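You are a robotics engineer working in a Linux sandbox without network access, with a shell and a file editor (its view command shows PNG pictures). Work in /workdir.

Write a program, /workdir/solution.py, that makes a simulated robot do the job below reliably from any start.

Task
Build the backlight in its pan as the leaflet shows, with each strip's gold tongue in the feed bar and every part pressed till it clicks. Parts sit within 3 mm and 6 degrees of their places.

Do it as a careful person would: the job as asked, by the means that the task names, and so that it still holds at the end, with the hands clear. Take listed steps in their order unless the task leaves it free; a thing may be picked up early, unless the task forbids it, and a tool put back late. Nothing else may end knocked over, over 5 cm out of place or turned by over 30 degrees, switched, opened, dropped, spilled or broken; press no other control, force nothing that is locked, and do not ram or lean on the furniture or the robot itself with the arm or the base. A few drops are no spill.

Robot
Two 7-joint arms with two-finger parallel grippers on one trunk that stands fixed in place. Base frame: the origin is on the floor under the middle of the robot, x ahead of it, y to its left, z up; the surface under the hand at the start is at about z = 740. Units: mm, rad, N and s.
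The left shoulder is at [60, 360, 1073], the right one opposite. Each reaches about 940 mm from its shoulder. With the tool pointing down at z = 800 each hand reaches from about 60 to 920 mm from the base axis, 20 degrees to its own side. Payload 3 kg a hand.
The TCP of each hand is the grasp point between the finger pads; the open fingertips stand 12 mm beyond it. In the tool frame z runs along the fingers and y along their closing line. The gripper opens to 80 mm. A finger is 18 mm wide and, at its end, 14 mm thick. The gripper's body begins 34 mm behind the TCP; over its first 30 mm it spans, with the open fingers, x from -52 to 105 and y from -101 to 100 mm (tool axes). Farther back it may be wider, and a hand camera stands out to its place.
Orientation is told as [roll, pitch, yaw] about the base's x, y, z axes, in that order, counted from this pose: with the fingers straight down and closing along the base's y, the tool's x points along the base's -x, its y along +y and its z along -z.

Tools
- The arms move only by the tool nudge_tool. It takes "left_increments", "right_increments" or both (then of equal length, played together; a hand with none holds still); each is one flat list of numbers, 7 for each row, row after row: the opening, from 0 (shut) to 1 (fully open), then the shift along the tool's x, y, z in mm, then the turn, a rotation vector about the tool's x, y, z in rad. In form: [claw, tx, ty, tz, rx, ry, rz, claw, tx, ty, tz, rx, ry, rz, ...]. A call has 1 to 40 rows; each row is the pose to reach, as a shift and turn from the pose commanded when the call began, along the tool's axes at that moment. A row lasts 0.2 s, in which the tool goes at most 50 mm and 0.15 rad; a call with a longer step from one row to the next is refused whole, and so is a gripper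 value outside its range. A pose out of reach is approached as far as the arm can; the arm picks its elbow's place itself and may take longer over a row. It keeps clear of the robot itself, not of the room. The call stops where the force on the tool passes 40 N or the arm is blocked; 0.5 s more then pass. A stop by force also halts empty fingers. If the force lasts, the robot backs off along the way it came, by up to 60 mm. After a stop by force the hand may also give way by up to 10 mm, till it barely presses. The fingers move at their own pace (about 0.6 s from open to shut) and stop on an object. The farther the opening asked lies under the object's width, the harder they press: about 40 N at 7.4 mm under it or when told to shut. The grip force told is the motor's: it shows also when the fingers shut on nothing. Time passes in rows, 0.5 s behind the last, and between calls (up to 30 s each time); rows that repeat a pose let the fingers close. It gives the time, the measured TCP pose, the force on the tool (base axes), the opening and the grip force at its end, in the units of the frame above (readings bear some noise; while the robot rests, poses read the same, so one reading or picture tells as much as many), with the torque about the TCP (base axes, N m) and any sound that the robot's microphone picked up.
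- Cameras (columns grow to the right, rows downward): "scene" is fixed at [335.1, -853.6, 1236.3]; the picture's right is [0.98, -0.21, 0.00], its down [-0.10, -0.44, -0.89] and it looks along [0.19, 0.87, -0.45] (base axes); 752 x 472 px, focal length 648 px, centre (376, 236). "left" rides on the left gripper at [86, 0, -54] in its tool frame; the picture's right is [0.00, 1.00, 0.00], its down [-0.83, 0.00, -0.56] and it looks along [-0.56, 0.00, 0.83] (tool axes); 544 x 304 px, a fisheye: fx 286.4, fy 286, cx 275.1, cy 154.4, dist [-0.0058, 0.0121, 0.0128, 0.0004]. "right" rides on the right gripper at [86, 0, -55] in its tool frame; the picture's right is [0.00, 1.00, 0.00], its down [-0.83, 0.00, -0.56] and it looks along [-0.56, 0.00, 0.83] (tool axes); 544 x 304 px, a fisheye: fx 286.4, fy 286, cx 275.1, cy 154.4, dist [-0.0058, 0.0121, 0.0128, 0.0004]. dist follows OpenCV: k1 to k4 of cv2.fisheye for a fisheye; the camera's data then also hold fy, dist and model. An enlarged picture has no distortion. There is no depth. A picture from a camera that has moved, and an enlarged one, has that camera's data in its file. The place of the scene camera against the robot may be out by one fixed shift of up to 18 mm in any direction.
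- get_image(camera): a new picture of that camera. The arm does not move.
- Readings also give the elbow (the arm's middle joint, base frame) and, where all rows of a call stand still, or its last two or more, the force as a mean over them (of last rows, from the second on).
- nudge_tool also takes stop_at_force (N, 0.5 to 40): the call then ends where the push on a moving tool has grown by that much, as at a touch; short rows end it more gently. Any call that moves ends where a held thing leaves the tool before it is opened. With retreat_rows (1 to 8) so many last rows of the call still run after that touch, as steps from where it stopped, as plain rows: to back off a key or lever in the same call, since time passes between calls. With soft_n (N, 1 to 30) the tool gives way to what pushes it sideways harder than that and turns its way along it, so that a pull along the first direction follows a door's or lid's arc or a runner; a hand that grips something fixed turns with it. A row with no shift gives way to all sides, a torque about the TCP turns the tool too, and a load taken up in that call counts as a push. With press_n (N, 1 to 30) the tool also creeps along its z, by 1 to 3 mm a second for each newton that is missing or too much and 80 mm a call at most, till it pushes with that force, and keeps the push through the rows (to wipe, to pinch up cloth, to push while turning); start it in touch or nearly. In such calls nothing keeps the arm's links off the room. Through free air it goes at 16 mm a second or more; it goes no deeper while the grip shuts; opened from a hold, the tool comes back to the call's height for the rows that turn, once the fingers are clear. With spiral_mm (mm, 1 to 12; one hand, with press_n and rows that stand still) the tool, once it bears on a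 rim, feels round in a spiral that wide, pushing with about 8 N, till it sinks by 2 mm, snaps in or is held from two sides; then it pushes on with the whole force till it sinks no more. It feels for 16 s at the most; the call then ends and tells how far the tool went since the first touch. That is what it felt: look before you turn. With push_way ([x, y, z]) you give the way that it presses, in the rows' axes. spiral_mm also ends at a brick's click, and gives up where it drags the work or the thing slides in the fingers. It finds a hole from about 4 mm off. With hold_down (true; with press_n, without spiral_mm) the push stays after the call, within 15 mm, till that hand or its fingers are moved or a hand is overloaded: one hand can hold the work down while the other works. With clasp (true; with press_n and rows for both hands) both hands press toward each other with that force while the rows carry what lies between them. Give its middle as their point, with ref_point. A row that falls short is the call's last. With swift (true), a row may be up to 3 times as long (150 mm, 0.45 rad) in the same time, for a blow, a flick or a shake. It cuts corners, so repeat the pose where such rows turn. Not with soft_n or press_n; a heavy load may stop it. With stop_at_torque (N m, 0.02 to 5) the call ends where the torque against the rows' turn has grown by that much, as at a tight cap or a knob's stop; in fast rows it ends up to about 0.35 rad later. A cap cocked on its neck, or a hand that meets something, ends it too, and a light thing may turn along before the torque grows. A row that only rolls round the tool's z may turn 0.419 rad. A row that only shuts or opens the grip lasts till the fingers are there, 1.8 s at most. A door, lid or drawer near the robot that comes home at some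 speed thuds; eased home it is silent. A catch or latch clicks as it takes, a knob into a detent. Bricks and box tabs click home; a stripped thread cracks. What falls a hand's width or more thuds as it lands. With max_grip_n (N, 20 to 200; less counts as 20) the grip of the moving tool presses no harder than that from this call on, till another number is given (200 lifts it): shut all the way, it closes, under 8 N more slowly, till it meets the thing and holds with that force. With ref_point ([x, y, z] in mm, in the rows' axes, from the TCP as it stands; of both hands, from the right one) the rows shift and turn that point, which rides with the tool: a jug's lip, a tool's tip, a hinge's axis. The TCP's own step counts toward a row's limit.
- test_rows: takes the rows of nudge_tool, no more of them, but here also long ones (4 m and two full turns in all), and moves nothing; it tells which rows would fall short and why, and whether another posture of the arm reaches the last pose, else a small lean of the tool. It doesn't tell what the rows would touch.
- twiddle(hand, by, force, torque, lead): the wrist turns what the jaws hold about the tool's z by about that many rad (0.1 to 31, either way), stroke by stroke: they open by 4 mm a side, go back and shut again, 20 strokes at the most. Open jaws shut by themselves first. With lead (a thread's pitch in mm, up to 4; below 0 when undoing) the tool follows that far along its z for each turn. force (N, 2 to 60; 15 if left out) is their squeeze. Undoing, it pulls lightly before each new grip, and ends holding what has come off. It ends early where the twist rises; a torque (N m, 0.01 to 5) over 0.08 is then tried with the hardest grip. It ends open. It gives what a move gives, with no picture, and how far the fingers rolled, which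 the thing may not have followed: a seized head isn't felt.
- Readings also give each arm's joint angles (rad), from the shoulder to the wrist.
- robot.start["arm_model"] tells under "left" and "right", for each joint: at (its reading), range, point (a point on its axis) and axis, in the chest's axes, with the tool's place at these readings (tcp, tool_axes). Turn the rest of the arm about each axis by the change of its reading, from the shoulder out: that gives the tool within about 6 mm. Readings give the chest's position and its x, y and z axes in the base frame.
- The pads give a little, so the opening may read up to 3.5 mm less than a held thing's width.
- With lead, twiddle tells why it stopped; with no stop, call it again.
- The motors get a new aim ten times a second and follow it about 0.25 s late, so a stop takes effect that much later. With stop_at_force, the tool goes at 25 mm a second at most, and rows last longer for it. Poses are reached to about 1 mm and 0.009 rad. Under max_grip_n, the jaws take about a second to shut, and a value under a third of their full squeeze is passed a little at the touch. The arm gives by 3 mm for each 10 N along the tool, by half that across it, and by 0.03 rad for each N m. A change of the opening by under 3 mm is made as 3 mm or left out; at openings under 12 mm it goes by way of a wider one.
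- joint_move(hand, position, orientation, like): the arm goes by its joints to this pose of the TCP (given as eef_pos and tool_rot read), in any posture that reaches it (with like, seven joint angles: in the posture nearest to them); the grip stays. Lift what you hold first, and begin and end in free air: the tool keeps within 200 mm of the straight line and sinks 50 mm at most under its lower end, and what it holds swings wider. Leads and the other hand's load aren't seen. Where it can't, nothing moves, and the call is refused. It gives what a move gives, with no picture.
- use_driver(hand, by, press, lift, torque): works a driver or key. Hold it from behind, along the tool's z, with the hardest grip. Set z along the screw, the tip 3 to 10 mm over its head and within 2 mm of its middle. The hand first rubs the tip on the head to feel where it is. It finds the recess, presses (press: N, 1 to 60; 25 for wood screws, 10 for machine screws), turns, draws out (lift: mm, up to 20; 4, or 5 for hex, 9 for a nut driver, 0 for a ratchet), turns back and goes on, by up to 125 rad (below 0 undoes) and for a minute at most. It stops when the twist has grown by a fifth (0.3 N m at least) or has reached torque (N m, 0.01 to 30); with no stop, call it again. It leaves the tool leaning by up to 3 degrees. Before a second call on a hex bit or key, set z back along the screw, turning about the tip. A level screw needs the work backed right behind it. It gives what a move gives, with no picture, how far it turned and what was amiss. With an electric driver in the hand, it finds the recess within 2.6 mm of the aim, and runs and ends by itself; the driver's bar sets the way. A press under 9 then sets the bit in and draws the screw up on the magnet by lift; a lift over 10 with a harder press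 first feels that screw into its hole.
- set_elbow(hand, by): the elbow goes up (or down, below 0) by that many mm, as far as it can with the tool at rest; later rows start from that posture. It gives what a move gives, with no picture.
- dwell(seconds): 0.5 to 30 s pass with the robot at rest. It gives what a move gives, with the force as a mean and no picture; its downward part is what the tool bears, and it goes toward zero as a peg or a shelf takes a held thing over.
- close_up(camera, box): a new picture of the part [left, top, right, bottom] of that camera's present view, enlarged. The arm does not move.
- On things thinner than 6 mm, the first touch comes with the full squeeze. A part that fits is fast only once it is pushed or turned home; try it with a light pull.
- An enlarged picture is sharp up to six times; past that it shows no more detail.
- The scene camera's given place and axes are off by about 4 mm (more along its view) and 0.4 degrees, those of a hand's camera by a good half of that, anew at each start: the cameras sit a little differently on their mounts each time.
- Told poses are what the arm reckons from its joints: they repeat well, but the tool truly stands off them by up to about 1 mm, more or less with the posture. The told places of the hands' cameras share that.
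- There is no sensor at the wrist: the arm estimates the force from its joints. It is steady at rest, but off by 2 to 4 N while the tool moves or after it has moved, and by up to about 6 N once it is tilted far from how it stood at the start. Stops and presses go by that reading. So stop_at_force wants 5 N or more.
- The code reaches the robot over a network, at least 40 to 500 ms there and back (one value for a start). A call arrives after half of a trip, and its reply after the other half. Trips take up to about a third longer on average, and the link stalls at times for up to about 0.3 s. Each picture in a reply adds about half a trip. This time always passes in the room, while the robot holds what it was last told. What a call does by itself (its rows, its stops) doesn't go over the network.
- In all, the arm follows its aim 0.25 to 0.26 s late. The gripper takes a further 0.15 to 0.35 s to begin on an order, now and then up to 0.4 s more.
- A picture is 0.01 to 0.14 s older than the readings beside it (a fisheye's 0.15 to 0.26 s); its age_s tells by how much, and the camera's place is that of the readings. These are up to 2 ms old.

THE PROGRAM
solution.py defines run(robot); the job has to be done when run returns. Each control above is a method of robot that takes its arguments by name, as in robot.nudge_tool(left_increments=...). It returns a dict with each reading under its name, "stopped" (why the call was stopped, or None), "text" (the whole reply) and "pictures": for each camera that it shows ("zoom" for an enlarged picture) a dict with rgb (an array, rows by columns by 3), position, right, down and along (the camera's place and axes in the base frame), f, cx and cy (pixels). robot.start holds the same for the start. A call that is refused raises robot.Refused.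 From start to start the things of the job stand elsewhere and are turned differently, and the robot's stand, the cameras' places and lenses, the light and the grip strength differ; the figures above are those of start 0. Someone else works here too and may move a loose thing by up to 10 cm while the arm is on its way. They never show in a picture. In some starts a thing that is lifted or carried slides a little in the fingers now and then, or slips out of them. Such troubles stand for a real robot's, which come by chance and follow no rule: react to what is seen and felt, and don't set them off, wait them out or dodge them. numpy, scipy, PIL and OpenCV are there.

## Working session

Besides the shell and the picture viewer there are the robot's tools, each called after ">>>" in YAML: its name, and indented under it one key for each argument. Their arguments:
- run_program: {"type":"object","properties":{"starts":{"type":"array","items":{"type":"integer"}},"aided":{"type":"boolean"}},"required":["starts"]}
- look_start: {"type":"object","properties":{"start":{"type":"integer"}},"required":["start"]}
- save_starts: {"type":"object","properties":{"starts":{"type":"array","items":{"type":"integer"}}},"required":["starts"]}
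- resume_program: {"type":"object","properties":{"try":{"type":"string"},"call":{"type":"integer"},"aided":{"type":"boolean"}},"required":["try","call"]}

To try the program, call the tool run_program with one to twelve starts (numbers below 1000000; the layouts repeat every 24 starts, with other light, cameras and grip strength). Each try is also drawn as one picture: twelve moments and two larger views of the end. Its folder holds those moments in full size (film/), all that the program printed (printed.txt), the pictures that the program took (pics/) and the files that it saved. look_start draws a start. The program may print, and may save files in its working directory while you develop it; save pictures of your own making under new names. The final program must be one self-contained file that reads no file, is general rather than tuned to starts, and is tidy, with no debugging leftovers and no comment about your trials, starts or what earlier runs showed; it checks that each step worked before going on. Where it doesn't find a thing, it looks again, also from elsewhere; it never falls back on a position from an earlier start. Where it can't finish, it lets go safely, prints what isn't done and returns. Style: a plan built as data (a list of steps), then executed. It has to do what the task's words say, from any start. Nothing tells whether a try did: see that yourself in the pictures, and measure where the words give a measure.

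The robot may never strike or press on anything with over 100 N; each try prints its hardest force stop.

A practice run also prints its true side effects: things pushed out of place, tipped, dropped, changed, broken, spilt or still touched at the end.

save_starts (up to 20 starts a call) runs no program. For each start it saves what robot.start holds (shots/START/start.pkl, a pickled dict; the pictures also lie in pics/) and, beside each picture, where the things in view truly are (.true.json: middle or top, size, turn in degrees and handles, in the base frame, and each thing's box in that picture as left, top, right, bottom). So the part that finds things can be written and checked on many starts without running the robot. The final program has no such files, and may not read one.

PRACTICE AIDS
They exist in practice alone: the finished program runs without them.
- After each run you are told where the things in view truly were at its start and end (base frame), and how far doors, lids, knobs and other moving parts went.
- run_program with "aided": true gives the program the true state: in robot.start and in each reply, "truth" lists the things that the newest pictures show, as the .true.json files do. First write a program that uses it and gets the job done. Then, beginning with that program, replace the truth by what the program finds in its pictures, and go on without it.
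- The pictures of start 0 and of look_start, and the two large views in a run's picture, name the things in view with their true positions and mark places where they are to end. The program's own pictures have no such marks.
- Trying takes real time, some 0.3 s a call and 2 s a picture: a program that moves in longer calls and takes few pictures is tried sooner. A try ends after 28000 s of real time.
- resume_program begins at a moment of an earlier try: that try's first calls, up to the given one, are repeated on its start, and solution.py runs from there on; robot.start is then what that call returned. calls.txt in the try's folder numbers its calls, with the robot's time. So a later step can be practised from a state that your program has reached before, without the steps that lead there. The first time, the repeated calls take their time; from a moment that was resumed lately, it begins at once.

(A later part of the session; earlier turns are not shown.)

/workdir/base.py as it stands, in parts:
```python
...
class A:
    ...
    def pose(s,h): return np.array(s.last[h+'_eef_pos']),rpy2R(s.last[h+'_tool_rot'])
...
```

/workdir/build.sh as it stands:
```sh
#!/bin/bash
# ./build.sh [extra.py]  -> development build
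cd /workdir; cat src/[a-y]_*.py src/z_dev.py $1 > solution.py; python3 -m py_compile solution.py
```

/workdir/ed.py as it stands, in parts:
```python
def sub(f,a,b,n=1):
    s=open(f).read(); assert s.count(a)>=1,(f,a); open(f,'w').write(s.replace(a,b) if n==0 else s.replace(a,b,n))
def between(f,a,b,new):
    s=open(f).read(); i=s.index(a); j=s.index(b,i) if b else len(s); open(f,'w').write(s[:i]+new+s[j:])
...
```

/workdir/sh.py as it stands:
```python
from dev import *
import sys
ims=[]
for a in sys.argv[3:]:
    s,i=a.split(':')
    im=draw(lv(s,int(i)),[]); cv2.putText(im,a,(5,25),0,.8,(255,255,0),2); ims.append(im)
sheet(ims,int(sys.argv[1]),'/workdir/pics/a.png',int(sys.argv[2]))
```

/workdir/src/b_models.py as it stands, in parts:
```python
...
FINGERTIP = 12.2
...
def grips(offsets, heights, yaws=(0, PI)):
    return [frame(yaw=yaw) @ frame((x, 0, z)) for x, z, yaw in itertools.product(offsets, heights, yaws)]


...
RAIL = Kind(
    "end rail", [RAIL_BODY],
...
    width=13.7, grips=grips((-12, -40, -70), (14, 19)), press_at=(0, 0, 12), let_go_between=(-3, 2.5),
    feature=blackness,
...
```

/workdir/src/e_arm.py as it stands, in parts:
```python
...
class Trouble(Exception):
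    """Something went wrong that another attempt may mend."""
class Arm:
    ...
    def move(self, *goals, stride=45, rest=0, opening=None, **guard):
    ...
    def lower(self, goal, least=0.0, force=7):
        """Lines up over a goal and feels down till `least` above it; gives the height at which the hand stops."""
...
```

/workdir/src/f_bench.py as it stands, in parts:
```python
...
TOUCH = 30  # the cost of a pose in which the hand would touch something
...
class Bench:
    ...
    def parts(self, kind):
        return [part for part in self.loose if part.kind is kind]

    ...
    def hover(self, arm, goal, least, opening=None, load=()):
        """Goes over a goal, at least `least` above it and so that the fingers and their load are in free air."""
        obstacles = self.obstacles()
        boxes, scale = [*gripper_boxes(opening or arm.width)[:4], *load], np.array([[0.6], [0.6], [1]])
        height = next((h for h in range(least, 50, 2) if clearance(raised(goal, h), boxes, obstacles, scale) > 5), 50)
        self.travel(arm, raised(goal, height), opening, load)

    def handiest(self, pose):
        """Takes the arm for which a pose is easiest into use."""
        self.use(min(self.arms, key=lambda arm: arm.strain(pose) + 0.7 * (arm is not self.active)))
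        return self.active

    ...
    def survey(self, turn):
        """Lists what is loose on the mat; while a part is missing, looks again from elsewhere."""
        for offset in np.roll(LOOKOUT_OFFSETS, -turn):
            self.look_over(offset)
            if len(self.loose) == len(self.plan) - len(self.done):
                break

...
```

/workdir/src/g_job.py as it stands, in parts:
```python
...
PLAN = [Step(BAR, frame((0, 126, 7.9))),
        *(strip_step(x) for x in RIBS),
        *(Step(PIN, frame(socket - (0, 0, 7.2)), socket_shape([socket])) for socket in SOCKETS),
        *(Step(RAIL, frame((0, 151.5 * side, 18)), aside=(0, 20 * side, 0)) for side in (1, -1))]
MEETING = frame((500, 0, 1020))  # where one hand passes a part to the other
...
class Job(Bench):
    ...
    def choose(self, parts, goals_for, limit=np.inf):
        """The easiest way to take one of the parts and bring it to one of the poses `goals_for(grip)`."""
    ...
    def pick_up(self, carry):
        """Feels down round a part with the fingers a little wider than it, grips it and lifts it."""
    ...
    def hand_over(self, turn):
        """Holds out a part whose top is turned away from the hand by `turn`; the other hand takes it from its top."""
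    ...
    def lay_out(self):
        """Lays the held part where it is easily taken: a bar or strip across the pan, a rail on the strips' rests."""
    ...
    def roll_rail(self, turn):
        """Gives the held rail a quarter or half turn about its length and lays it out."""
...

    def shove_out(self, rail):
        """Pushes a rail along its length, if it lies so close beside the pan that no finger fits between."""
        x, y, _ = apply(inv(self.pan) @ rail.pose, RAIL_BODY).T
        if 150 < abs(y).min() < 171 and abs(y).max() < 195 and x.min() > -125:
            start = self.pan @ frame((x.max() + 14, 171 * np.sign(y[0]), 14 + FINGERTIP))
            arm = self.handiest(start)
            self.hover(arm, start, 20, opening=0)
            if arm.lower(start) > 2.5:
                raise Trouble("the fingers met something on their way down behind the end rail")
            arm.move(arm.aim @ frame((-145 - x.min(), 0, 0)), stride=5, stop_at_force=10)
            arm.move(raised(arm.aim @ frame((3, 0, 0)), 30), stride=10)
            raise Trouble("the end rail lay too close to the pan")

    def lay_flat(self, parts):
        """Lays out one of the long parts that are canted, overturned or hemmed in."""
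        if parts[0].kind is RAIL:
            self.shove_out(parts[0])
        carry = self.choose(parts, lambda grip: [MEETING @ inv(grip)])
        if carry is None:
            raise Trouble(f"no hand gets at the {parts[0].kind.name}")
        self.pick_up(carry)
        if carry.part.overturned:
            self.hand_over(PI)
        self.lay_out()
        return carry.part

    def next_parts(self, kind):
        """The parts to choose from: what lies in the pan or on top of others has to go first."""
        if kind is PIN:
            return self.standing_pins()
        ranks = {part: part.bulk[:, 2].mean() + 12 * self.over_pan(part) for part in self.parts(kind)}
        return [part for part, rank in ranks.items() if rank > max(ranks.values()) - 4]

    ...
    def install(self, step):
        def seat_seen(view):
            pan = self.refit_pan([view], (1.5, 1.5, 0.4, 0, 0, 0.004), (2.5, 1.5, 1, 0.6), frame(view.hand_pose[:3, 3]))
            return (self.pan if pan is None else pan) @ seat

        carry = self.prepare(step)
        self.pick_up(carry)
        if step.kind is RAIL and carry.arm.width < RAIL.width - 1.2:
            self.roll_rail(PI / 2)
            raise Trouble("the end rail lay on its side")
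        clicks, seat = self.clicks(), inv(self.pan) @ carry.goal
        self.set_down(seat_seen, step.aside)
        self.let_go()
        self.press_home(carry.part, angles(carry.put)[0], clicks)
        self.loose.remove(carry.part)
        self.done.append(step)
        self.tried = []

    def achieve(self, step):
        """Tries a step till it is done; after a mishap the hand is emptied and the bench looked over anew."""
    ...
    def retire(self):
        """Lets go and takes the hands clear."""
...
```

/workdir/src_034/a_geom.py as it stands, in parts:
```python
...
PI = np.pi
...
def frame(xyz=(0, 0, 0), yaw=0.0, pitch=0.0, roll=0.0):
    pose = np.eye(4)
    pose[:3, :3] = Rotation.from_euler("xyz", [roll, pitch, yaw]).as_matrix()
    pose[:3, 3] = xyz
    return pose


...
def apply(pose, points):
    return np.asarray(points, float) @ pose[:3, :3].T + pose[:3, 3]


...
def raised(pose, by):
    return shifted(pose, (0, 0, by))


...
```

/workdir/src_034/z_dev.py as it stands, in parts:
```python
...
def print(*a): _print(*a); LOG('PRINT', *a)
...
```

```bash
cd /workdir && cat src/a_geom.py src/b_models.py; cat x_drop.py e3.py mkres.py final.sh
```

```text
"""Builds the backlight in its pan: feed bar, four light strips, five support pins, two end rails.

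Each hand first calibrates its camera on its own finger pads and on the pan. Then, for each step
of the plan, a part is found, gripped, measured in the fingers, set on its seat and pressed till
its click is heard. Poses are 4 x 4 matrices; units are mm, rad and N.
"""
import copy
import functools
import itertools
from dataclasses import dataclass, replace

import cv2
import numpy as np
from numpy.linalg import inv, norm
from scipy import ndimage
from scipy.linalg import block_diag
from scipy.spatial import cKDTree
from scipy.spatial.transform import Rotation

PI = np.pi


# ---------------------------------------------------------------- geometry

def frame(xyz=(0, 0, 0), yaw=0.0, pitch=0.0, roll=0.0):
    pose = np.eye(4)
    pose[:3, :3] = Rotation.from_euler("xyz", [roll, pitch, yaw]).as_matrix()
    pose[:3, 3] = xyz
    return pose


def facing(place, target):
    """The frame at a place whose z points at a target."""
    ray = target - place
    return frame(place, np.arctan2(ray[1], ray[0]), np.arccos(ray[2] / norm(ray)))


def twist(six):
    """The pose made of a shift and a rotation vector."""
    pose = np.eye(4)
    pose[:3, :3] = cv2.Rodrigues(np.array(six[3:], float))[0]
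    pose[:3, 3] = six[:3]
    return pose


def turn_of(pose):
    return Rotation.from_matrix(pose[:3, :3]).as_rotvec()


def angles(pose):
    """Yaw, pitch and roll of a pose."""
    return np.array([np.arctan2(pose[1, 0], pose[0, 0]), -np.arcsin(np.clip(pose[2, 0], -1, 1)),
                     np.arctan2(pose[2, 1], pose[2, 2])])


def apply(pose, points):
    return np.asarray(points, float) @ pose[:3, :3].T + pose[:3, 3]


def shifted(pose, by):
    pose = pose.copy()
    pose[:3, 3] += by
    return pose


def raised(pose, by):
    return shifted(pose, (0, 0, by))


def is_upright(pose):
    return pose[2, 2] > 0.95


def wrap(angle):
    return (angle + PI) % (2 * PI) - PI


def box(xs, ys, zs):
    """The corners of a box."""
    return np.array(list(itertools.product(xs, ys, zs)), float)


def lathe(profile, x=0.0, y=0.0):
    """Points of an upright round solid with the given (radius, height) profile."""
    turn = np.arange(24) * PI / 12
    return np.vstack([np.c_[x + r * np.cos(turn), y + r * np.sin(turn), np.full(24, z)] for r, z in profile])


def block(xs, ys, zs, step=2.5):
    """Points that fill a box."""
    return box(*(np.linspace(a, b, int(np.ceil((b - a) / step)) + 1) for a, b in (xs, ys, zs)))


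# ---------------------------------------------------------------- what things look like

def brighter(fall):
    return fall.mean(-1)


def darker(fall):
    return -fall.mean(-1)


def redder(fall):
    return fall[..., 0]


def paler(fall):
    return fall[..., ::2].mean(-1)


def yellower(fall):
    return fall[..., :2].mean(-1) - fall[..., 2]


def greener(fall):
    return fall[..., 1] - fall[..., 0]


def blacker(fall):
    return np.maximum(-1.5 * greener(fall), 0.5 * darker(fall))


def unlike(fall):
    return norm(fall, axis=-1) / np.sqrt(3)


@dataclass(eq=False)
class Patch:
    """Convex solids with one outline; `cue` rates a change of colour from its outside to its inside."""
    solids: list
    cue: callable
    spacing: float = 1.0
    only: callable = None
    on_hand: bool = False


# The hand's frame: origin at the TCP, z up along the fingers, y their closing line, the camera at -x.
FINGERTIP = 12.2
CAMERA_AT = np.array([-86.0, 0.0, 54.0])
PAD = [-8.8, 9.5, -9.6, 5.0]


def gripper_boxes(opening, stroke=0):
    """Boxes round the fingertips, as they close by `stroke`, the fingers, body, rear box, camera, bracket and wrist."""
    gap, inner = opening / 2, (opening - stroke) / 2
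    return [((-9, 9), (inner, gap + 15), (-FINGERTIP, 7)), ((-9, 9), (-gap - 15, -inner), (-FINGERTIP, 7)),
            ((-11, 11), (gap, gap + 27), (7, 40)), ((-11, 11), (-gap - 27, -gap), (7, 40)),
            ((-22, 22), (-102, 102), (34, 60)), ((-32, 32), (-104, 104), (60, 130)),
            ((30, 53), (-28, 28), (56, 115)), ((-112, -70), (-15, 15), (44, 90)),
            ((-85, -30), (-8, 8), (66, 115)), ((-55, 55), (-90, 90), (115, 280))]


def pad_shape(opening):
    """The outer and lower edges of the black pads, on the side that faces the camera."""
    gap = opening / 2
    faces = [box([PAD[0]], (side * gap, side * (gap + PAD[1])), (PAD[2], PAD[3])) for side in (1, -1)]
    return [Patch(faces, darker, 0.15, lambda p: (abs(p[:, 1]) > gap + 1) & (p[:, 2] < PAD[3] - 1), True)]


# The pan's frame: origin in the middle of its underside, y along its length toward the feed bar.
SOCKETS = np.array([(48, 75, 12), (48, -85, 12), (0, -5, 12), (-48, 75, 12), (-48, -85, 12)], float)
RIBS = (72, 24, -24, -72)


def socket_shape(sockets):
    return [Patch([lathe([(7.2, z)], x, y) for x, y, z in sockets], brighter),
            Patch([lathe([(3.95, z)], x, y) for x, y, z in sockets], darker, 0.6)]


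RIM_SHAPE = [Patch([box((-97.8, 97.8), (s * 150.2, s * 152.8), [25.8]) for s in (1, -1)]
                   + [box((s * 95.2, s * 97.8), (-152.8, 152.8), [25.8]) for s in (1, -1)], brighter, 4)]


def rib_shape(x):
    return [Patch([box((x - 4.65, x + 4.65), (-130.7, 99.7), [11.3])], brighter, 6)]


# The fixture in the pan's frame: a green mat with guides for the pan, rests for the long parts, cups that hold a pin
# upright, and the leaflets.
MAT_X, MAT_Y, MAT_THICKNESS = (-203, 151), (-310, 310), 12
TABLE_EDGE = -223
MAT_HEIGHT = 740 + MAT_THICKNESS
HOLDER_TOP = 10
HOLDERS = np.array([(-166, -35 - 46 * k, HOLDER_TOP) for k in range(5)], float)
FIXTURE_TOPS = np.vstack(
    [block((-98, 98), (y, y + 2.5), (26, 26), 4) for y in (-152.8, 150.3)]
    + [block((x, x + 2.5), (-153, 153), (26, 26), 4) for x in (-97.8, 95.3)]
    + [block((x - 4.7, x + 4.7), (-131, 100), (11.3, 11.3), 10) for x in RIBS]
    + [[(x, 68, 18.5), (x, -102, 18.5)] for x in RIBS]
    + [lathe([(7.3, z)], x, y)[::2] for x, y, z in (*SOCKETS, *HOLDERS)]
    + [block((x - 4, x + 4), ys, (12, 12), 8) for x in (72, -58) for ys in ((178, 300), (-210, -178))]
    + [block((-184, -148), (y - 4, y + 4), (12, 12), 8) for y in (75, 185)]
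    + [block((-30, 30), (y, y), (8, 8), 8) for y in (163, -163)] + [block((-108, -108), (-60, 60), (8, 8), 8)]
    + [block((x, x), (-450, 450), (z, z), 6) for x, z in ((MAT_X[0], 0), (TABLE_EDGE, -MAT_THICKNESS))]
    + [apply(frame((MAT_X[1], 0, 0), pitch=-0.944), block((0, 330), (-210, 530), (0, 0), 15))])


def in_pan(places):
    return (abs(places[..., :2]) < (98, 153)).all(-1)


def ground(places):
    """The height of the pan's floor, the mat, the table or the room's floor under places."""
    x, y = places[..., 0], places[..., 1]
    return np.select([in_pan(places), (x > MAT_X[0]) & (abs(y) < MAT_Y[1]), x > TABLE_EDGE],
                     [3, 0, -MAT_THICKNESS], -MAT_HEIGHT)


def within(u, v, us, vs):
    return (u >= us[0]) & (u <= us[1]) & (v >= vs[0]) & (v <= vs[1])


def paleness(rgb):
    return np.log(rgb.min(-1) + 15)


def greyness(rgb):
    """0 for the green of the mat, 1 for what has no green tint."""
    return np.clip(1 - (rgb[..., 1] - rgb[..., 0]) / (rgb[..., 1] + rgb[..., 0] + 10) / 0.16, 0, 1)


def blackness(rgb):
    return greyness(rgb) * np.clip((125 - rgb.max(-1)) / 65, 0, 1)


def greenness(rgb):
    return (rgb[..., 1] - rgb[..., 0]) / 50


def saturation(rgb):
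    return np.ptp(rgb, axis=-1) / (rgb.max(-1) + 30)


@dataclass(eq=False)
class Kind:
    """A kind of part. Its frame has the origin under its middle, x along it and z up."""
    name: str
    solids: list
    shape: list
    width: float
    grips: list
    press_at: tuple
    let_go_between: tuple  # heights above the seat between which its pegs, socket or wall guide it
    knobs: tuple = ()  # grips on a clip or a lens, which need no room beside the part
    turns: tuple = (0, PI)
    feature: callable = paleness
    pattern: callable = None
    face: Patch = None  # what shows only while it is the right way up
    back: "Kind" = None  # what it looks like when it is overturned

    def bulk(self):
        return np.vstack([block(*zip(solid.min(0), solid.max(0)), 6) if len(solid) == 8 else solid[::2]
                          for solid in self.solids])


def grips(offsets, heights, yaws=(0, PI)):
    return [frame(yaw=yaw) @ frame((x, 0, z)) for x, z, yaw in itertools.product(offsets, heights, yaws)]


def knob_grips(places):
    return [frame((x, y, 2.3 + FINGERTIP), yaw) for x in places for y in (0, 3, -3) for yaw in (PI / 2, -PI / 2)]


OVERTURN = frame((0, 0, 1.6), roll=PI)  # lays the plate of a bar or a strip on its back

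CLIPS, BAR_HOLES = (-72, -24, 24, 72), (-48, 48)
BAR_PLATE = box((-88, 88), (-9, 9), (0, 1.6))
BAR_CLIPS = [box((x + a, x + b), (-8.1, 8.1), (1.6, top)) for x in CLIPS
             for a, b, top in ((-9.5, 9.5, 2.6), (-9.5, -7.4, 9.4), (7.4, 9.5, 9.4))]
BAR = Kind(
    "feed bar", [BAR_PLATE, *BAR_CLIPS],
    [Patch(BAR_CLIPS, brighter, 2), Patch([lathe([(2.55, 1.4)], x) for x in BAR_HOLES], unlike, 0.7)],
    width=18, grips=grips((0, 24, -24, 48, -48, 72, -72), (7.2, 10.2, 11.7)), knobs=knob_grips(CLIPS),
    press_at=(0, 0, 1.6), let_go_between=(4.2, 5.9),
    pattern=lambda u, v: within(u, v, (-96, 96), (-11, 11)) * np.where((abs(u % 48 - 24) < 10) & (abs(v) < 9), 1, -1),
    face=Patch(BAR_CLIPS, redder, 1, lambda p: abs(p[:, 1]) < 7))
BAR.back = replace(
    BAR, shape=[Patch([BAR_PLATE], greener, 3), BAR.shape[1]], feature=greenness,
    pattern=lambda u, v: 2 * within(u, v, (-88, 88), (-9, 9)) - 1 * within(u, v, (-100, 100), (-16, 16)))

LEDS, STRIP_HOLES = (95, 40.5, -14, -68.5, -123), (70, -100)
STRIP_PLATE, TONGUE = box((-134, 116), (-8, 8), (0, 1.6)), box((115, 134), (-6, 6), (0, 1.6))
LED_DISCS = Patch([lathe([(2.2, 7.6)], x) for x in LEDS], yellower, 0.7)
STRIP = Kind(
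    "light strip", [STRIP_PLATE, TONGUE, *(lathe([(7.5, 1.6), (7.5, 5), (5, 7.6)], x) for x in LEDS)],
    [Patch([STRIP_PLATE], brighter, 6), Patch([lathe([(2.45, 0.9)], x) for x in STRIP_HOLES], darker, 0.7),
     LED_DISCS, Patch([STRIP_PLATE, TONGUE], redder, 1.5, lambda p: (p[:, 0] > 115.9) | (p[:, 0] < -133.9))],
    width=16, grips=grips(np.arange(-108, 109, 13.5), (5.2, 9.2, 11.7)), knobs=knob_grips(LEDS[:4]),
    press_at=(14, 0, 1.6), let_go_between=(2.8, 5.2), turns=(0,), face=LED_DISCS,
    pattern=lambda u, v: 2 * within(u, v, (-134, 116), (-8, 8)) - 1 * within(u, v, (-146, 128), (-14, 14)))
STRIP.back = replace(STRIP, shape=[patch for patch in STRIP.shape if patch is not LED_DISCS])

RAIL_BODY = box((-94.1, 94.1), (-6.85, 6.85), (0, 12))
RAIL = Kind(
    "end rail", [RAIL_BODY],
    [Patch([RAIL_BODY], blacker, 3, lambda p: abs(p[:, 0]) < 93.6),
     Patch([RAIL_BODY], blacker, 0.7, lambda p: abs(p[:, 0]) > 93.6)],
    width=13.7, grips=grips((-12, -40, -70), (14, 19)), press_at=(0, 0, 12), let_go_between=(-3, 2.5),
    feature=blackness,
    pattern=lambda u, v: 2 * within(u, v, (-95, 95), (-8, 8)) - 1 * within(u, v, (-110, 110), (-15, 15)))

ROUND = tuple(np.arange(24) * PI / 12)
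STEM = 7
PIN_SOLIDS = [lathe([(1.3, 0), (2.5, 2), (2.5, STEM)]), lathe([(6.5, STEM), (6.5, 16.5), (3, 18.5)]),
              lathe([(3, 18.5), (1.3, 22)])]
PIN_MIDDLE = frame((0, 0, 11.7))
PIN_RESTS = ((PI / 2, 6.5), (2.34, 8.2))  # tilt and height of the middle of a pin on its side or on its cone
PIN = Kind("support pin", PIN_SOLIDS, [Patch(PIN_SOLIDS, paler, 0.6)], width=13,
           grips=grips((0, 4, -4), (21.3,), ROUND), press_at=(0, 0, 22), let_go_between=(0, 2.6), turns=ROUND)

HOLDER_SHAPE = [Patch([lathe([(7.5, -HOLDER_TOP), (7.5, -0.5), (7, 0)])], lambda fall: -greener(fall)),
                Patch([lathe([(3.9, 0)])], darker, 0.6)]


@dataclass(eq=False)
class Part:
    kind: Kind
    pose: np.ndarray
    inspected: bool = False

    @property
    def bulk(self):
        return apply(self.pose, self.kind.bulk)

    @property
    def fallen(self):
        return self.kind is PIN and not is_upright(self.pose)

    @property
    def cant(self):
        """By how much a long part is rolled off its underside, unless that is little."""
        roll = angles(self.pose)[2]
        return roll if abs(roll) > 0.2 and self.kind is not PIN else 0

    @property
    def overturned(self):
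        return self.kind.back is not None and self.pose[2, 2] < 0



_bring = Job.bring; _k = [0]; _drops = []
def bring(self, *a):
    if not _drops:
        rng = np.random.default_rng(int(abs(self.arms[0].mount[0, 3] * 1000))); _drops.extend([rng, DROPS(rng)])
    _k[0] += 1
    if _k[0] not in _drops[1]: return _bring(self, *a)
    arm = self.carry.arm
    def move(*goals, **kw):
        del arm.move
        poses = arm.way(goals); r = max(int(_drops[0].uniform(.15, .75) * len(poses)), 1); poses = poses[:r + 3]
        rows = arm.rows(poses); v = rows[arm.side + '_increments']
        for i in range(r, len(poses)): v[7 * i] = .5
        arm.read(arm.robot.nudge_tool(**rows)); arm.aim = poses[-1]; arm.set_fingers(0)
        raise Trouble('TEST DROP at %s' % (inv(self.pan) @ poses[r])[:3, 3].round())
    arm.move = move
    _bring(self, *a)
Job.bring = bring
def DROPS(rng): return [rng.choice([6, 7, 8]), rng.choice([13, 14, 15])]
def main(job):
    job.done = PLAN[:10]
    for step in PLAN[10:]: job.achieve(step)
    job.retire()
"""mkres.py run view experiment.py : builds solution.py for resume_program; the experiment defines main(job)."""
from dev import *
import sys,os
run,i=sys.argv[1],int(sys.argv[2]); D={}
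for k in range(1,i+1):
    d=pickle.load(open(f'{rd(run)}/v{k:03d}.pkl','rb')); D[d['side']]=(d['mount'].tolist(),d['gain'].tolist()); pan=d['pan']
s=pickle.load(open('shots/0/start.pkl','rb'))
model={h:{'point':[list(map(float,s['arm_model'][h]['point'][0]))]} for h in D}
open('x_res.py','w').write(f'''
def _run(robot):
    robot.start = dict(robot.start, arm_model={model}, pictures={{h: robot.get_image(camera=h)['pictures'][h] for h in ('left', 'right')}})
    robot.start.update({{k: v for k, v in robot.dwell(seconds=0.5).items() if k != 'pictures'}})
    job = Job(robot, PLAN); job.pan = np.array({pan.tolist()}); job.uncalibrated = []
    for arm in job.arms:
        arm.mount, arm.gain = map(np.array, {D}[arm.side]); arm.opening = min(arm.width, 80)
        arm.parked_joints = np.array([-0.1, -0.8, -0.2, 2.8, -0.2, 1.1, -0.2]) * ((1,) * 7 if arm.sign < 0 else (-1, 1, -1, 1, -1, 1, -1))
    job.active = min(job.arms, key=lambda a: a.pose[2, 3] - norm((a.pose - a.parking)[:3, 3]))
    main(job)
'''+open(sys.argv[3]).read())
os.system('./build.sh x_res.py')
#!/bin/bash
cd /workdir
cat src/[a-y]_*.py | grep -vE '^\s*(LOG|DEBUG)\(' > solution.py
python - <<'P'
import ast,re
s=open('solution.py').read()
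s=re.sub(r'\n+(# -{20,})',r'\n\n\n\1',s); s=re.sub(r'\n+def run\(',r'\n\n\ndef run(',s).rstrip()+'\n'
open('solution.py','w').write(s)
t=ast.parse(s)
for i,l in enumerate(s.split('\n'),1):
    if len(l)>120: print('long',i,len(l),l.strip()[:60])
names={n.name for n in ast.walk(t) if isinstance(n,(ast.FunctionDef,ast.ClassDef))}|{n.id for n in ast.walk(t) if isinstance(n,ast.Name) and isinstance(n.ctx,ast.Store)}|{n.attr for n in ast.walk(t) if isinstance(n,ast.Attribute) and isinstance(n.ctx,ast.Store)}
used={n.id for n in ast.walk(t) if isinstance(n,ast.Name) and isinstance(n.ctx,ast.Load)}|{n.attr for n in ast.walk(t) if isinstance(n,ast.Attribute) and isinstance(n.ctx,ast.Load)}
print('unused',names-used-{'_','run','__init__','__str__'})
for f in ast.walk(t):
    if isinstance(f,ast.FunctionDef):
        st={n.id for n in ast.walk(f) if isinstance(n,ast.Name) and isinstance(n.ctx,ast.Store)}|{a.arg for a in f.args.args}
        ld={n.id for n in ast.walk(f) if isinstance(n,ast.Name) and isinstance(n.ctx,ast.Load)}
        if st-ld-{'_','self'}: print(f.name,st-ld-{'_','self'})
print(len(s.split('\n')),'lines')
P
```

```bash
cd /workdir && cat ed.py x_drop2.py | head -40 && grep -h -B3 "gripped 1[0-4]" runs/03[14]*/log.txt | grep -c . ; python - <<'P'
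import glob,re,numpy as np
w=[]
for f in glob.glob('/workdir/runs/0[23]*/log.txt'):
    rail=False
    for l in open(f):
        if ' at (' in l and 'PRINT' not in l: rail='end rail' in l
        m=re.search(r'gripped ([\d.]+)',l)
        if m and rail: w.append(float(m[1]))
print(len(w),np.unique(np.round(w,1),return_counts=True))
P
sed -n 1,140p src/d_find.py | grep -n "def " ; grep -n "def " src/d_find.py
```

```text
def sub(f,a,b,n=1):
    s=open(f).read(); assert s.count(a)>=1,(f,a); open(f,'w').write(s.replace(a,b) if n==0 else s.replace(a,b,n))
def between(f,a,b,new):
    s=open(f).read(); i=s.index(a); j=s.index(b,i) if b else len(s); open(f,'w').write(s[:i]+new+s[j:])
G,M,V,D,A,B,J,Z=('src/'+n+'.py' for n in 'a_geom b_models c_view d_find e_arm f_bench g_job z_dev'.split())

_bring = Job.bring; _k = [0]; _drops = []
def bring(self, *a):
    if not _drops:
        rng = np.random.default_rng(int(abs(self.arms[0].mount[0, 3] * 1000))); _drops.extend([rng, DROPS(rng)])
    _k[0] += 1
    if _k[0] not in _drops[1]: return _bring(self, *a)
    arm = self.carry.arm
    def move(*goals, **kw):
        del arm.move
        poses = arm.way(goals); r = max(int(_drops[0].uniform(.2, .8) * len(poses)), 1); poses = poses[:r + 3]
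        rows = arm.rows(poses); v = rows[arm.side + '_increments']
        for i in range(r, len(poses)): v[7 * i] = .5
        arm.read(arm.robot.nudge_tool(**rows)); arm.aim = poses[-1]; arm.set_fingers(0)
        raise Trouble('TEST DROP at %s' % (inv(self.pan) @ poses[r])[:3, 3].round())
    arm.move = move
    _bring(self, *a)
Job.bring = bring
def DROPS(rng): return [rng.choice([1, 1, 2]), rng.choice([4, 5]), rng.choice([7, 8])]
_achieve = Job.achieve
Job.achieve = lambda self, step: step in PLAN[:5] and _achieve(self, step)
1394
99 (array([12.9, 13. , 13.1, 13.2, 13.3, 13.4, 13.5]), array([ 1,  6,  9, 25, 46,  8,  4]))
3:def level(pose, xs, ys, z, step):
9:def chart(views, grid, feature):
22:def kernel(pattern, turn, step):
31:def spot(view, grid, feature, pattern, turns, least, count=1):
46:def best_views(views, points, count=2):
48:    def merit(view):
56:def find_pan(view):
58:    def pattern(u, v):
67:def find_sockets(view, pan):
69:    def pattern(u, v):
78:def calibration(views, mount, pan):
90:    def sightings(x):
100:def best_first(results):
104:def best_fit(fits, enough=0.8):
114:def apart(parts, taken):
125:def sight_long_parts(kind, pan, views, known):
127:    def in_one_view(view, guess):
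132:    def in_all_views(pose):
3:def level(pose, xs, ys, z, step):
9:def chart(views, grid, feature):
22:def kernel(pattern, turn, step):
31:def spot(view, grid, feature, pattern, turns, least, count=1):
46:def best_views(views, points, count=2):
48:    def merit(view):
56:def find_pan(view):
58:    def pattern(u, v):
67:def find_sockets(view, pan):
69:    def pattern(u, v):
78:def calibration(views, mount, pan):
90:    def sightings(x):
100:def best_first(results):
104:def best_fit(fits, enough=0.8):
114:def apart(parts, taken):
125:def sight_long_parts(kind, pan, views, known):
127:    def in_one_view(view, guess):
132:    def in_all_views(pose):
155:def find_long_parts(kind, count, pan, views, known, taken):
157:    def shows_face(pose):
163:    def sightings():
185:def mat_level(pan, height, step):
189:def blobs(views, grid, feature, least, count):
199:def find_pins(pan, views):
207:def read_pin(pan, place, views):
209:    def trial(middle, tilt, spread):
235:def find_clutter(pan, views):
247:def finger_gain(view):
```

```bash
cd /workdir && sed -n 123,183p src/d_find.py && python - <<'P'
from ed import *
sub(M,"grips((-12, -40, -70), (14, 19))","grips((-12, -40, -70, -86, 86), (14, 19))")
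sub(J,"RAIL.width - 1.2","RAIL.width - 1.4")
between(J,"    def shove_out","    def next_parts",'''    def shove_out(self, rail):
        """Pushes a rail along its length till its end stands out, if no finger fits between it and the pan."""
        x, y, _ = apply(inv(self.pan) @ rail.pose, RAIL_BODY).T
        if 150 < abs(y).min() < 171 and abs(y).max() < 195 and x.min() < -70:
            start = self.pan @ frame((x.min() - 15, 171 * np.sign(y[0]), 5 + FINGERTIP))
            arm = self.handiest(start)
            self.hover(arm, start, 20, opening=0)
            if arm.lower(start) > 2.5:
                raise Trouble("the fingers met something on their way down before the end rail")
            arm.move(arm.aim @ frame((-59 - x.min(), 0, 0)), stride=5, stop_at_force=10)
            arm.move(raised(arm.aim @ frame((-3, 0, 0)), 30), stride=10)
            raise Trouble("the end rail lay too close to the pan")

    def lay_flat(self, parts):
        """Lays out one of the long parts that are canted, overturned or hemmed in."""
        def held_out(grip):
            return [MEETING @ inv(grip)]

        if parts[0].kind is RAIL and not self.choose(parts, held_out, TOUCH):
            self.shove_out(parts[0])
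        carry = self.choose(parts, held_out)
        if carry is None:
            raise Trouble(f"no hand gets at the {parts[0].kind.name}")
        self.pick_up(carry)
        if carry.part.overturned:
            self.hand_over(PI)
        self.lay_out()
        return carry.part

''')
P
python mkres.py 034_257 62 e3.py
```

```text
def sight_long_parts(kind, pan, views, known):
    """Yields poses of bars, strips or rails with their shares, first near the known poses and then anywhere."""
    def in_one_view(view, guess):
        sight = facing(guess[:3, 3], view.camera[:3, 3])
        pose, _ = fit(kind.shape, guess, [view], (5, 5, 12, 0.015, 0.015, 0.015), (10, 7, 5, 3), sight)
        return fit(kind.shape, pose, [view], (3, 3, 4, 0.06, 0.08, 0.02), (4, 2.5, 1))

    def in_all_views(pose):
        chosen = best_views(views, apply(pose, kind.bulk), 3)
        pose, share = fit(kind.shape, pose, chosen, (3, 3, 5, 0.08, 0.04, 0.01), (4, 3, 2, 1.5, 0.8))
        if pose[2, 3] > pan[2, 3] + 2.5:
            return pose, share
        return fit(kind.shape, frame((*pose[:2, 3], pan[2, 3]), angles(pose)[0]), chosen, (2, 2, 0, 0, 0, 0.01))

    for pose, share in map(in_all_views, known):
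        yield pose, share + 0.08
    top, middle = kind.shape[0].solids[0][:, 2].max(), kind.solids[0][:, 0].mean()
    starts = [frame((middle + x, 0, -top), yaw, roll=roll) @ frame((-middle, 0, 0))
              for roll in (0, 0.55, -0.55) for x in (0, 15, -15) for yaw in ((0,) if PI in kind.turns else (0, PI))]
    guesses = [(rank, view, guess) for view in views for rank, guess in enumerate(
        spot(view, mat_level(pan, 16, 2), kind.feature, kind.pattern, np.arange(60) * PI / 60, 0.2, 5))]
    for _, view, guess in sorted(guesses, key=lambda entry: entry[0]):
        place = apply(inv(pan), guess[:3, 3])
        if MAT_X[0] < place[0] < MAT_X[1] - 20 and view.shows(view.project(apply(guess, kind.bulk))).mean() > 0.5:
            pose, share = best_fit(in_one_view(view, guess @ start) for start in starts)
            if share > 0.45:
                ray = view.camera[:3, 3] - pose[:3, 3]
                yield best_fit(in_all_views(shifted(pose, rise * ray / ray[2])) for rise in (0, 7, -7))


def find_long_parts(kind, count, pan, views, known, taken):
    """Up to `count` parts of a kind, either way up, the best match first; clear ones are masked out of the views."""
    def shows_face(pose):
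        if kind.face is None:
            return chart(views, level(pose, (-80, 80), (-3, 4), 9, 3), kind.feature).mean() > 0.5
        chosen = best_views(views, apply(pose, kind.bulk), 3)
        return fit([kind.face], pose, chosen, (1, 1, 1, 0, 0, 0), (1.5, 0.8))[1] > 0.5

    def sightings():
        for pose, share in sight_long_parts(kind, pan, views, known):
            yield pose, share * shows_face(pose)
        for pose, share in sight_long_parts(kind.back, pan, views, []) if kind.back else ():
            yield pose @ OVERTURN, 0.9 * share * (not shows_face(pose))

    found = []
    for pose, share in sightings() if count else ():
        local = inv(pan) @ pose
        highest = 33 if in_pan(apply(local, kind.bulk)).any() else 23 if abs(local[1, 3]) < MAT_Y[1] - 7 else 2
        if share < 0.55 or local[2, 3] > highest:
            continue
        found.append((pose, share))
        if share > 0.82:
            for view in views:
                view.hide(pose, kind.solids)
            if sum(share > 0.82 for _, share in found) == count:
                break
    DEBUG(kind.name, pan, found)
    return apart([Part(kind, pose) for pose, _ in best_first(found)], taken)[:count]
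```

>>> resume_program:
  try: "034_start257"
  call: 373

```text
start 257: the program ran to its end; ended at 1037 s after 138 calls; force stops 0; side effects: none; picture: runs/036_start257/film.png
truly, at the start (base frame, mm): green feed bar middle [419.0, 40.0, 769.0], turned 0.0 degrees; short light strip middle [589.0, 104.0, 768.0], turned 0.0 degrees; short light strip middle [589.0, 150.0, 768.0], turned -180.0 degrees; short light strip middle [589.0, 196.0, 768.0], turned 0.0 degrees; short light strip middle [589.0, -284.0, 768.0], turned -180.0 degrees; white support pin middle [388.0, 59.0, 763.0], turned -114.0 degrees; white support pin middle [419.0, -80.0, 763.0], turned -137.0 degrees; white support pin middle [461.0, -54.0, 763.0], turned -88.0 degrees; white support pin middle [384.0, -87.0, 763.0], turned 110.0 degrees; white support pin middle [427.0, -347.0, 763.0], turned 138.0 degrees; black end rail middle [587.0, -332.0, 758.0], turned -90.0 degrees; black end rail middle [587.0, -378.0, 758.0], turned -90.0 degrees; blue screen spray middle [422.0, -440.0, 795.0], turned -90.0 degrees; screen care caddy middle [602.0, 335.0, 755.0], turned -90.0 degrees; green polish jar middle [422.0, 262.0, 769.0], turned -90.0 degrees; yellow swab tube middle [418.0, -498.0, 780.0], turned -90.0 degrees
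truly, at the end (base frame, mm): green feed bar middle [586.0, 37.0, 765.0], turned -90.0 degrees; short light strip middle [513.0, -91.0, 768.0], turned -90.0 degrees; short light strip middle [561.0, -91.0, 768.0], turned -90.0 degrees; short light strip middle [609.0, -91.0, 768.0], turned -90.0 degrees; short light strip middle [657.0, -91.0, 768.0], turned -90.0 degrees; white support pin middle [538.0, -14.0, 768.0], turned -114.0 degrees; white support pin middle [633.0, -174.0, 768.0], turned -136.0 degrees; white support pin middle [634.0, -14.0, 768.0], turned -86.0 degrees; white support pin middle [585.0, -94.0, 768.0], turned 115.0 degrees; white support pin middle [537.0, -174.0, 768.0], turned 94.0 degrees; black end rail middle [585.0, -241.0, 776.0], turned -90.0 degrees; black end rail middle [586.0, 62.0, 776.0], turned -90.0 degrees; blue screen spray middle [422.0, -440.0, 795.0], turned -90.0 degrees; yellow swab tube middle [418.0, -498.0, 780.0], turned -90.0 degrees; red screen brush middle [418.0, 322.0, 785.0], turned -90.0 degrees; grey replacement remote middle [487.0, 555.0, 749.0], turned 2.0 degrees
end rail at (0, 152) of the pan: the end rail lay too close to the pan
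seated 12 real 231 cpu 17
```

```bash
cd /workdir && cat > e4.py <<'E'
def main(job):
    job.done = PLAN[:10]
    job.survey(0)
    rail = min(job.parts(RAIL), key=lambda p: p.pose[1, 3])
    carry = job.choose([rail], functools.partial(seats_for, RAIL, job.pan @ PLAN[11].seat))
    job.pick_up(carry)
    job.roll_rail(PI / 2)
    for step in PLAN[10:]: job.achieve(step)
    job.retire()
E
python mkres.py 034_257 62 e4.py
```

```text
(no output)
```

>>> resume_program:
  try: "034_start257"
  call: 373

```text
start 257: the program ran to its end; ended at 1696 s after 433 calls; force stops 0; side effects: none; picture: runs/037_start257/film.png
truly, at the start (base frame, mm): green feed bar middle [419.0, 40.0, 769.0], turned 0.0 degrees; short light strip middle [589.0, 104.0, 768.0], turned 0.0 degrees; short light strip middle [589.0, 150.0, 768.0], turned -180.0 degrees; short light strip middle [589.0, 196.0, 768.0], turned 0.0 degrees; short light strip middle [589.0, -284.0, 768.0], turned -180.0 degrees; white support pin middle [388.0, 59.0, 763.0], turned -114.0 degrees; white support pin middle [419.0, -80.0, 763.0], turned -137.0 degrees; white support pin middle [461.0, -54.0, 763.0], turned -88.0 degrees; white support pin middle [384.0, -87.0, 763.0], turned 110.0 degrees; white support pin middle [427.0, -347.0, 763.0], turned 138.0 degrees; black end rail middle [587.0, -332.0, 758.0], turned -90.0 degrees; black end rail middle [587.0, -378.0, 758.0], turned -90.0 degrees; blue screen spray middle [422.0, -440.0, 795.0], turned -90.0 degrees; screen care caddy middle [602.0, 335.0, 755.0], turned -90.0 degrees; green polish jar middle [422.0, 262.0, 769.0], turned -90.0 degrees; yellow swab tube middle [418.0, -498.0, 780.0], turned -90.0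 degrees
truly, at the end (base frame, mm): green feed bar middle [585.0, 37.0, 765.0], turned -90.0 degrees; short light strip middle [514.0, -91.0, 768.0], turned -90.0 degrees; short light strip middle [562.0, -91.0, 768.0], turned -90.0 degrees; short light strip middle [610.0, -91.0, 768.0], turned -90.0 degrees; short light strip middle [658.0, -91.0, 768.0], turned -90.0 degrees; white support pin middle [538.0, -14.0, 768.0], turned -114.0 degrees; white support pin middle [634.0, -174.0, 768.0], turned -136.0 degrees; white support pin middle [634.0, -14.0, 768.0], turned -86.0 degrees; white support pin middle [586.0, -94.0, 768.0], turned 115.0 degrees; white support pin middle [538.0, -174.0, 768.0], turned 94.0 degrees; black end rail middle [609.0, 80.0, 758.0], turned -90.0 degrees; black end rail middle [586.0, -241.0, 776.0], turned 90.0 degrees; blue screen spray middle [422.0, -440.0, 795.0], turned -90.0 degrees; yellow swab tube middle [418.0, -498.0, 780.0], turned -90.0 degrees; red screen brush middle [418.0, 322.0, 785.0], turned -90.0 degrees; grey replacement remote middle [487.0, 555.0, 749.0], turned 2.0 degrees
end rail at (0, 152) of the pan: the end rail is no longer where it was seen
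end rail at (0, 152) of the pan: the end rail is no longer where it was seen
end rail at (0, 152) of the pan: the end rail is no longer where it was seen
end rail at (0, 152) of the pan: the end rail is no longer where it was seen
end rail at (0, 152) of the pan: the end rail is no longer where it was seen
end rail at (0, 152) of the pan: the end rail is no longer where it was seen
end rail at (0, 152) of the pan: the end rail is no longer where it was seen
end rail at (0, 152) of the pan: the end rail is no longer where it was seen
end rail at (0, -152) of the pan: the right arm was stopped in row 7 (right hand): the force on the tool changed by as much as was asked; the commanded pose now lies on the row's line, as far along as the tool got
end rail at (0, -152) of the pan: the end rail lay on its side
end rail at (0, -152) of the pan: the end rail lay upside down
seated 11 real 1028 cpu 121
```

```bash
cd /workdir && grep -v -E "parked|untangled| pan " runs/037_start257/log.txt | cut -c1-200 | head -120
```

```text
[v10 c25] survey rail(1,-288,0) rail(2,172,7)
[v10 c25]   option 2.28 right [-40.  14.] [ -38.78 -287.95   14.      0.     -0.  ] [ -40.  -151.5   32.     0.    -0. ]
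[v11 c28]   pre [-0.39 -0.5   0.05 -0.16  1.34 -0.62] 0.94
[v11 c31]   at [ 0.46  0.11  0.23 -3.85  0.65  3.77]
[v11 c32]   joints right [-0.19  0.47  0.13  2.4  -0.21  0.29  0.12]
[v11 c32]   gripped 13.3 [-0.1   0.01 -0.   -0.   -0.    0.  ]
[v11 c37]   taken 11.2 13.3 [-0.06 -0.23  0.18  4.97  0.47  0.65] [-0.1  -0.12  0.71  2.4   1.24  0.74 -0.31] [ 0.48  0.1   0.02  2.17  1.08  0.78 -0.27] [-1.9 -0.3 -0.5]
[v11 c48] end rail at (0, 152) of the pan
[v11 c48]   option 8.13 left [-12.  19.] [ -5. 196.  31.   0.  -0.] [-12.  151.5  37.    0.   -0. ]
[v12 c51]   pre [ 2.06 -0.43  1.45  0.2  -4.56  3.48] 0.31
[v12 c51] PRINT end rail at (0, 152) of the pan: the end rail is no longer where it was seen
[v22 c73] survey rail(2,172,5) rail(7,196,14)
[v22 c73] end rail at (0, 152) of the pan
[v22 c73]   option 6.72 right [-12.  19.] [ -5.03 194.91  32.62   0.    -0.01] [-12.  151.5  37.    0.   -0. ]
[v23 c76]   pre [ 0.83  0.46  0.68 -0.07 -3.13 -1.44] 0.45
[v23 c76] PRINT end rail at (0, 152) of the pan: the end rail is no longer where it was seen
[v33 c97] survey rail(2,172,6) rail(78,53,28)
[v33 c97] end rail at (0, 152) of the pan
[v33 c97]   option 6.94 left [12.   12.26] [78.01 65.15 41.81 -1.57 -0.  ] [-85.71  88.86 267.73   0.    -0.  ]
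[v33 c98]   option 6.94 left [12.   12.26] [78.01 65.15 41.81 -1.57 -0.  ] [-85.71  88.86 267.73   0.    -0.  ]
[v34 c101]   pre [ 2.13 -2.88  2.17  0.07  1.11  0.66] 0.46
[v34 c101] PRINT end rail at (0, 152) of the pan: the end rail is no longer where it was seen
[v44 c122] survey rail(2,172,6) rail(7,195,14)
[v44 c122] end rail at (0, 152) of the pan
[v44 c122]   option 3.57 right [-12.  14.] [ -5.06 195.22  27.69   0.    -0.01] [-12.  151.5  32.    0.   -0. ]
[v45 c125]   pre [ 1.11  0.72  0.6  -0.02 -2.23 -5.76] 0.49
[v45 c125] PRINT end rail at (0, 152) of the pan: the end rail is no longer where it was seen
[v55 c147] survey rail(2,172,6) rail(7,198,18)
[v55 c147] end rail at (0, 152) of the pan
[v55 c147]   option 9.3 left [-40.   11.9] [-32.67 196.76  33.07   0.01   0.02] [-85.64  88.93 267.73   0.    -0.  ]
[v55 c148]   option 9.3 left [-40.   11.9] [-32.67 196.76  33.07   0.01   0.02] [-85.64  88.93 267.73   0.    -0.  ]
[v56 c151]   pre [ -1.85   2.7   -2.15   0.38  -9.88 -15.29] 0.24
[v56 c151] PRINT end rail at (0, 152) of the pan: the end rail is no longer where it was seen
[v66 c172] survey rail(2,172,7) rail(80,54,23)
[v66 c172] end rail at (0, 152) of the pan
[v66 c172]   option 9.94 right [-12.    16.75] [80.71 42.04 41.75  1.57  0.01] [-85.65  88.78 267.73   0.    -0.  ]
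[v66 c173]   option 9.94 right [-12.    16.75] [80.71 42.04 41.75  1.57  0.01] [-85.65  88.78 267.73   0.    -0.  ]
[v67 c176]   pre [-0.92 -2.26  0.93 -0.01  0.94  1.45] 0.29
[v67 c176] PRINT end rail at (0, 152) of the pan: the end rail is no longer where it was seen
[v77 c197] survey rail(2,172,5) rail(7,196,14)
[v77 c197] end rail at (0, 152) of the pan
[v77 c197]   option 3.29 left [-12.  14.] [ -5.04 195.67  27.51   0.    -0.01] [-12.  151.5  32.    0.   -0. ]
[v78 c200]   pre [ 1.35 -0.34 -0.77  0.13 -0.06  1.2 ] 0.33
[v78 c200] PRINT end rail at (0, 152) of the pan: the end rail is no longer where it was seen
[v88 c221] survey rail(2,172,5) rail(7,196,14)
[v88 c221] end rail at (0, 152) of the pan
[v88 c221]   option 6.47 right [-12.  19.] [ -4.97 194.69  32.32   0.    -0.01] [-12.  151.5  37.    0.   -0. ]
[v89 c224]   pre [ 1.62  0.98  0.19  0.11 -1.76  3.47] 0.38
[v89 c224] PRINT end rail at (0, 152) of the pan: the end rail is no longer where it was seen
[v89 c224] end rail at (0, -152) of the pan
[v89 c228] PRINT end rail at (0, -152) of the pan: the right arm was stopped in row 7 (right hand): the force on the tool changed by as much as was asked; the commanded pose now lies on the row's line
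[v99 c250] survey rail(23,170,0) rail(7,198,10)
[v99 c250] end rail at (0, -152) of the pan
[v99 c251]   option 5.95 right [-12.  19.] [ -4.53 195.54  28.72   0.01   0.01] [ -12.  -151.5   37.     0.    -0. ]
[v100 c254]   pre [ 0.65  0.03 -1.19  0.11  1.11 -0.4 ] 0.61
[v100 c264]   at [ 0.15 -0.45  0.13  2.46 -3.43  1.51]
[v100 c265]   joints right [ 0.55  0.85  0.19  1.62 -0.07  0.62  0.72]
[v100 c265]   gripped 11.2 [ 0.2  -0.4   0.4   1.    7.94 -0.97]
[v100 c270]   taken 13.5 11.2 [-2.44 -1.58 -0.87  3.25 -0.11  5.06] [-0.32 -0.06  0.9   2.34  1.19  0.74 -0.3 ] [ 0.42  0.16  0.06  2.1   1.06  0.79 -0.26] [-0.1 -2.5  1.5]
[v100 c279] PRINT end rail at (0, -152) of the pan: the end rail lay on its side
[v110 c301] survey rail(23,169,0) rail(8,195,13)
[v110 c301] end rail at (0, -152) of the pan
[v110 c301]   option 3.1 right [12. 14.] [ 20.   196.02  27.27  -3.13  -0.01] [ -12.  -151.5   32.     0.    -0. ]
[v111 c305]   pre [ 0.54  0.46 -0.72 -0.14 -4.01  0.52] 0.77
[v111 c312]   at [-0.21  0.51 -0.07 -4.15 -1.9  -2.53]
[v111 c313]   joints right [ 0.08  1.24  0.95  1.34 -1.06  1.14 -1.96]
[v111 c313]   gripped 13.5 [ 0.1   0.61 -0.    0.    0.    0.  ]
[v111 c316]   joints right [-0.49  0.54  0.62  2.26 -0.67  0.52  0.66]
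[v112 c317]   hold [-0.25  0.15  0.74 -0.6   8.32 -3.  ] 0.86
[v112 c321]   down 8.02 [ 0.27  0.25  8.02  1.55  3.22 -0.76] 0
[v113 c323]   hold [ 0.01 -0.02  0.19  0.28 -3.78  0.58] 0.9
[v113 c328]   down 8.48 [ 0.76  0.53  8.48 -6.15  1.43  1.41] 0
[v114 c330]   hold [-0.03 -0.04  0.    0.04  1.46 -0.1 ] 0.83
[v114 c332]   down 8.27 [-0.8  -0.37  8.27  1.9   0.89  1.53] 0
[v115 c334]   hold [ 0.02 -0.04  0.17 -0.1   2.69  0.05] 0.85
[v115 c336]   down 8.59 [ 0.41 -0.21  8.58  1.79  3.58  0.35] 0
[v116 c338]   hold [-0.04  0.04  0.19 -0.22 -4.56  1.1 ] 0.84
[v116 c340]   down 8.94 [ 1.48  0.51  8.94  1.58 -0.99  3.61] 0
[v117 c342]   hold [ 0.05 -0.05 -0.17 -0.22 -1.33 -0.42] 0.84
[v117 c347]   down 8.36 [-1.28  0.32  8.36  0.34 -0.31 -0.4 ] 0
[v118 c349]   hold [ 0.03 -0.02 -0.08 -0.27  4.45 -0.04] 0.86
[v118 c354]   down 8.37 [ 0.79  1.89  8.37  0.08 -2.87  0.51] 0
[v119 c356]   hold [-0.03 -0.04  0.22  0.12  3.51  0.18] 0.9
[v119 c358]   down 8.76 [-0.27 -1.1   8.76  1.23  0.64  2.56] 0
[v120 c360]   hold [-0.02 -0.03 -0.23 -0.41  4.77  0.44] 0.86
[v120 c362]   down 8.66 [ 2.52 -0.24  8.65 -2.21  0.41  0.87] 0
[v121 c364]   hold [ 0.12  0.01 -0.13 -0.3   5.52  0.26] 0.82
[v121 c369]   down 8.55 [-1.69  0.52  8.54 -1.54  1.94 -0.84] 0
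[v121 c374]   taken 13.5 13.5 [ 0.67 -0.58 -0.03 -5.98 -0.06 -0.57] [-1.02  1.63  1.46  2.54  0.    0.03 -0.12] [ 0.6   0.27 -0.3   2.27  1.87  1.47 -0.96] [-1.1 -1.4 -0.4]
[v121 c384] PRINT end rail at (0, -152) of the pan: the end rail lay upside down
[v131 c406] survey rail(6,196,12) rail(23,169,0)
[v131 c406] end rail at (0, -152) of the pan
[v131 c406]   option 2.91 right [40. 14.] [-34.27 195.64  25.75   0.     0.  ] [ -40.  -151.5   32.     0.    -0. ]
[v132 c409]   pre [ 0.   -0.63  1.18  0.11  2.99 -0.54] 0.91
[v132 c419]   at [-0.41 -0.15  0.02 -1.51 -2.27 -0.88]
[v132 c420]   joints right [ 0.66  0.8   0.12  1.66 -0.14  0.67  0.84]
[v132 c420]   gripped 13.5 [ 0.4  -0.35  0.3   0.01 -2.    1.  ]
[v132 c422]   joints right [ 0.13  0.38  0.06  2.4  -0.07  0.36  0.25]
[v133 c423]   hold [-0.56 -0.05 -0.28 -0.26  4.73  1.7 ] 0.9
[v133 c426]   down 1.03 [ 0.23 -0.11  1.03 -0.75 -2.    1.1 ] 0
[v133 c431]   press 24 -0.76 [-0.44  0.68] 1 [-2.8  0.   2.6]
```

```bash
cd /workdir && python sh.py 2 640 037_257:12 037_257:23 037_257:78 037_257:111
```

```text
(no output)
```

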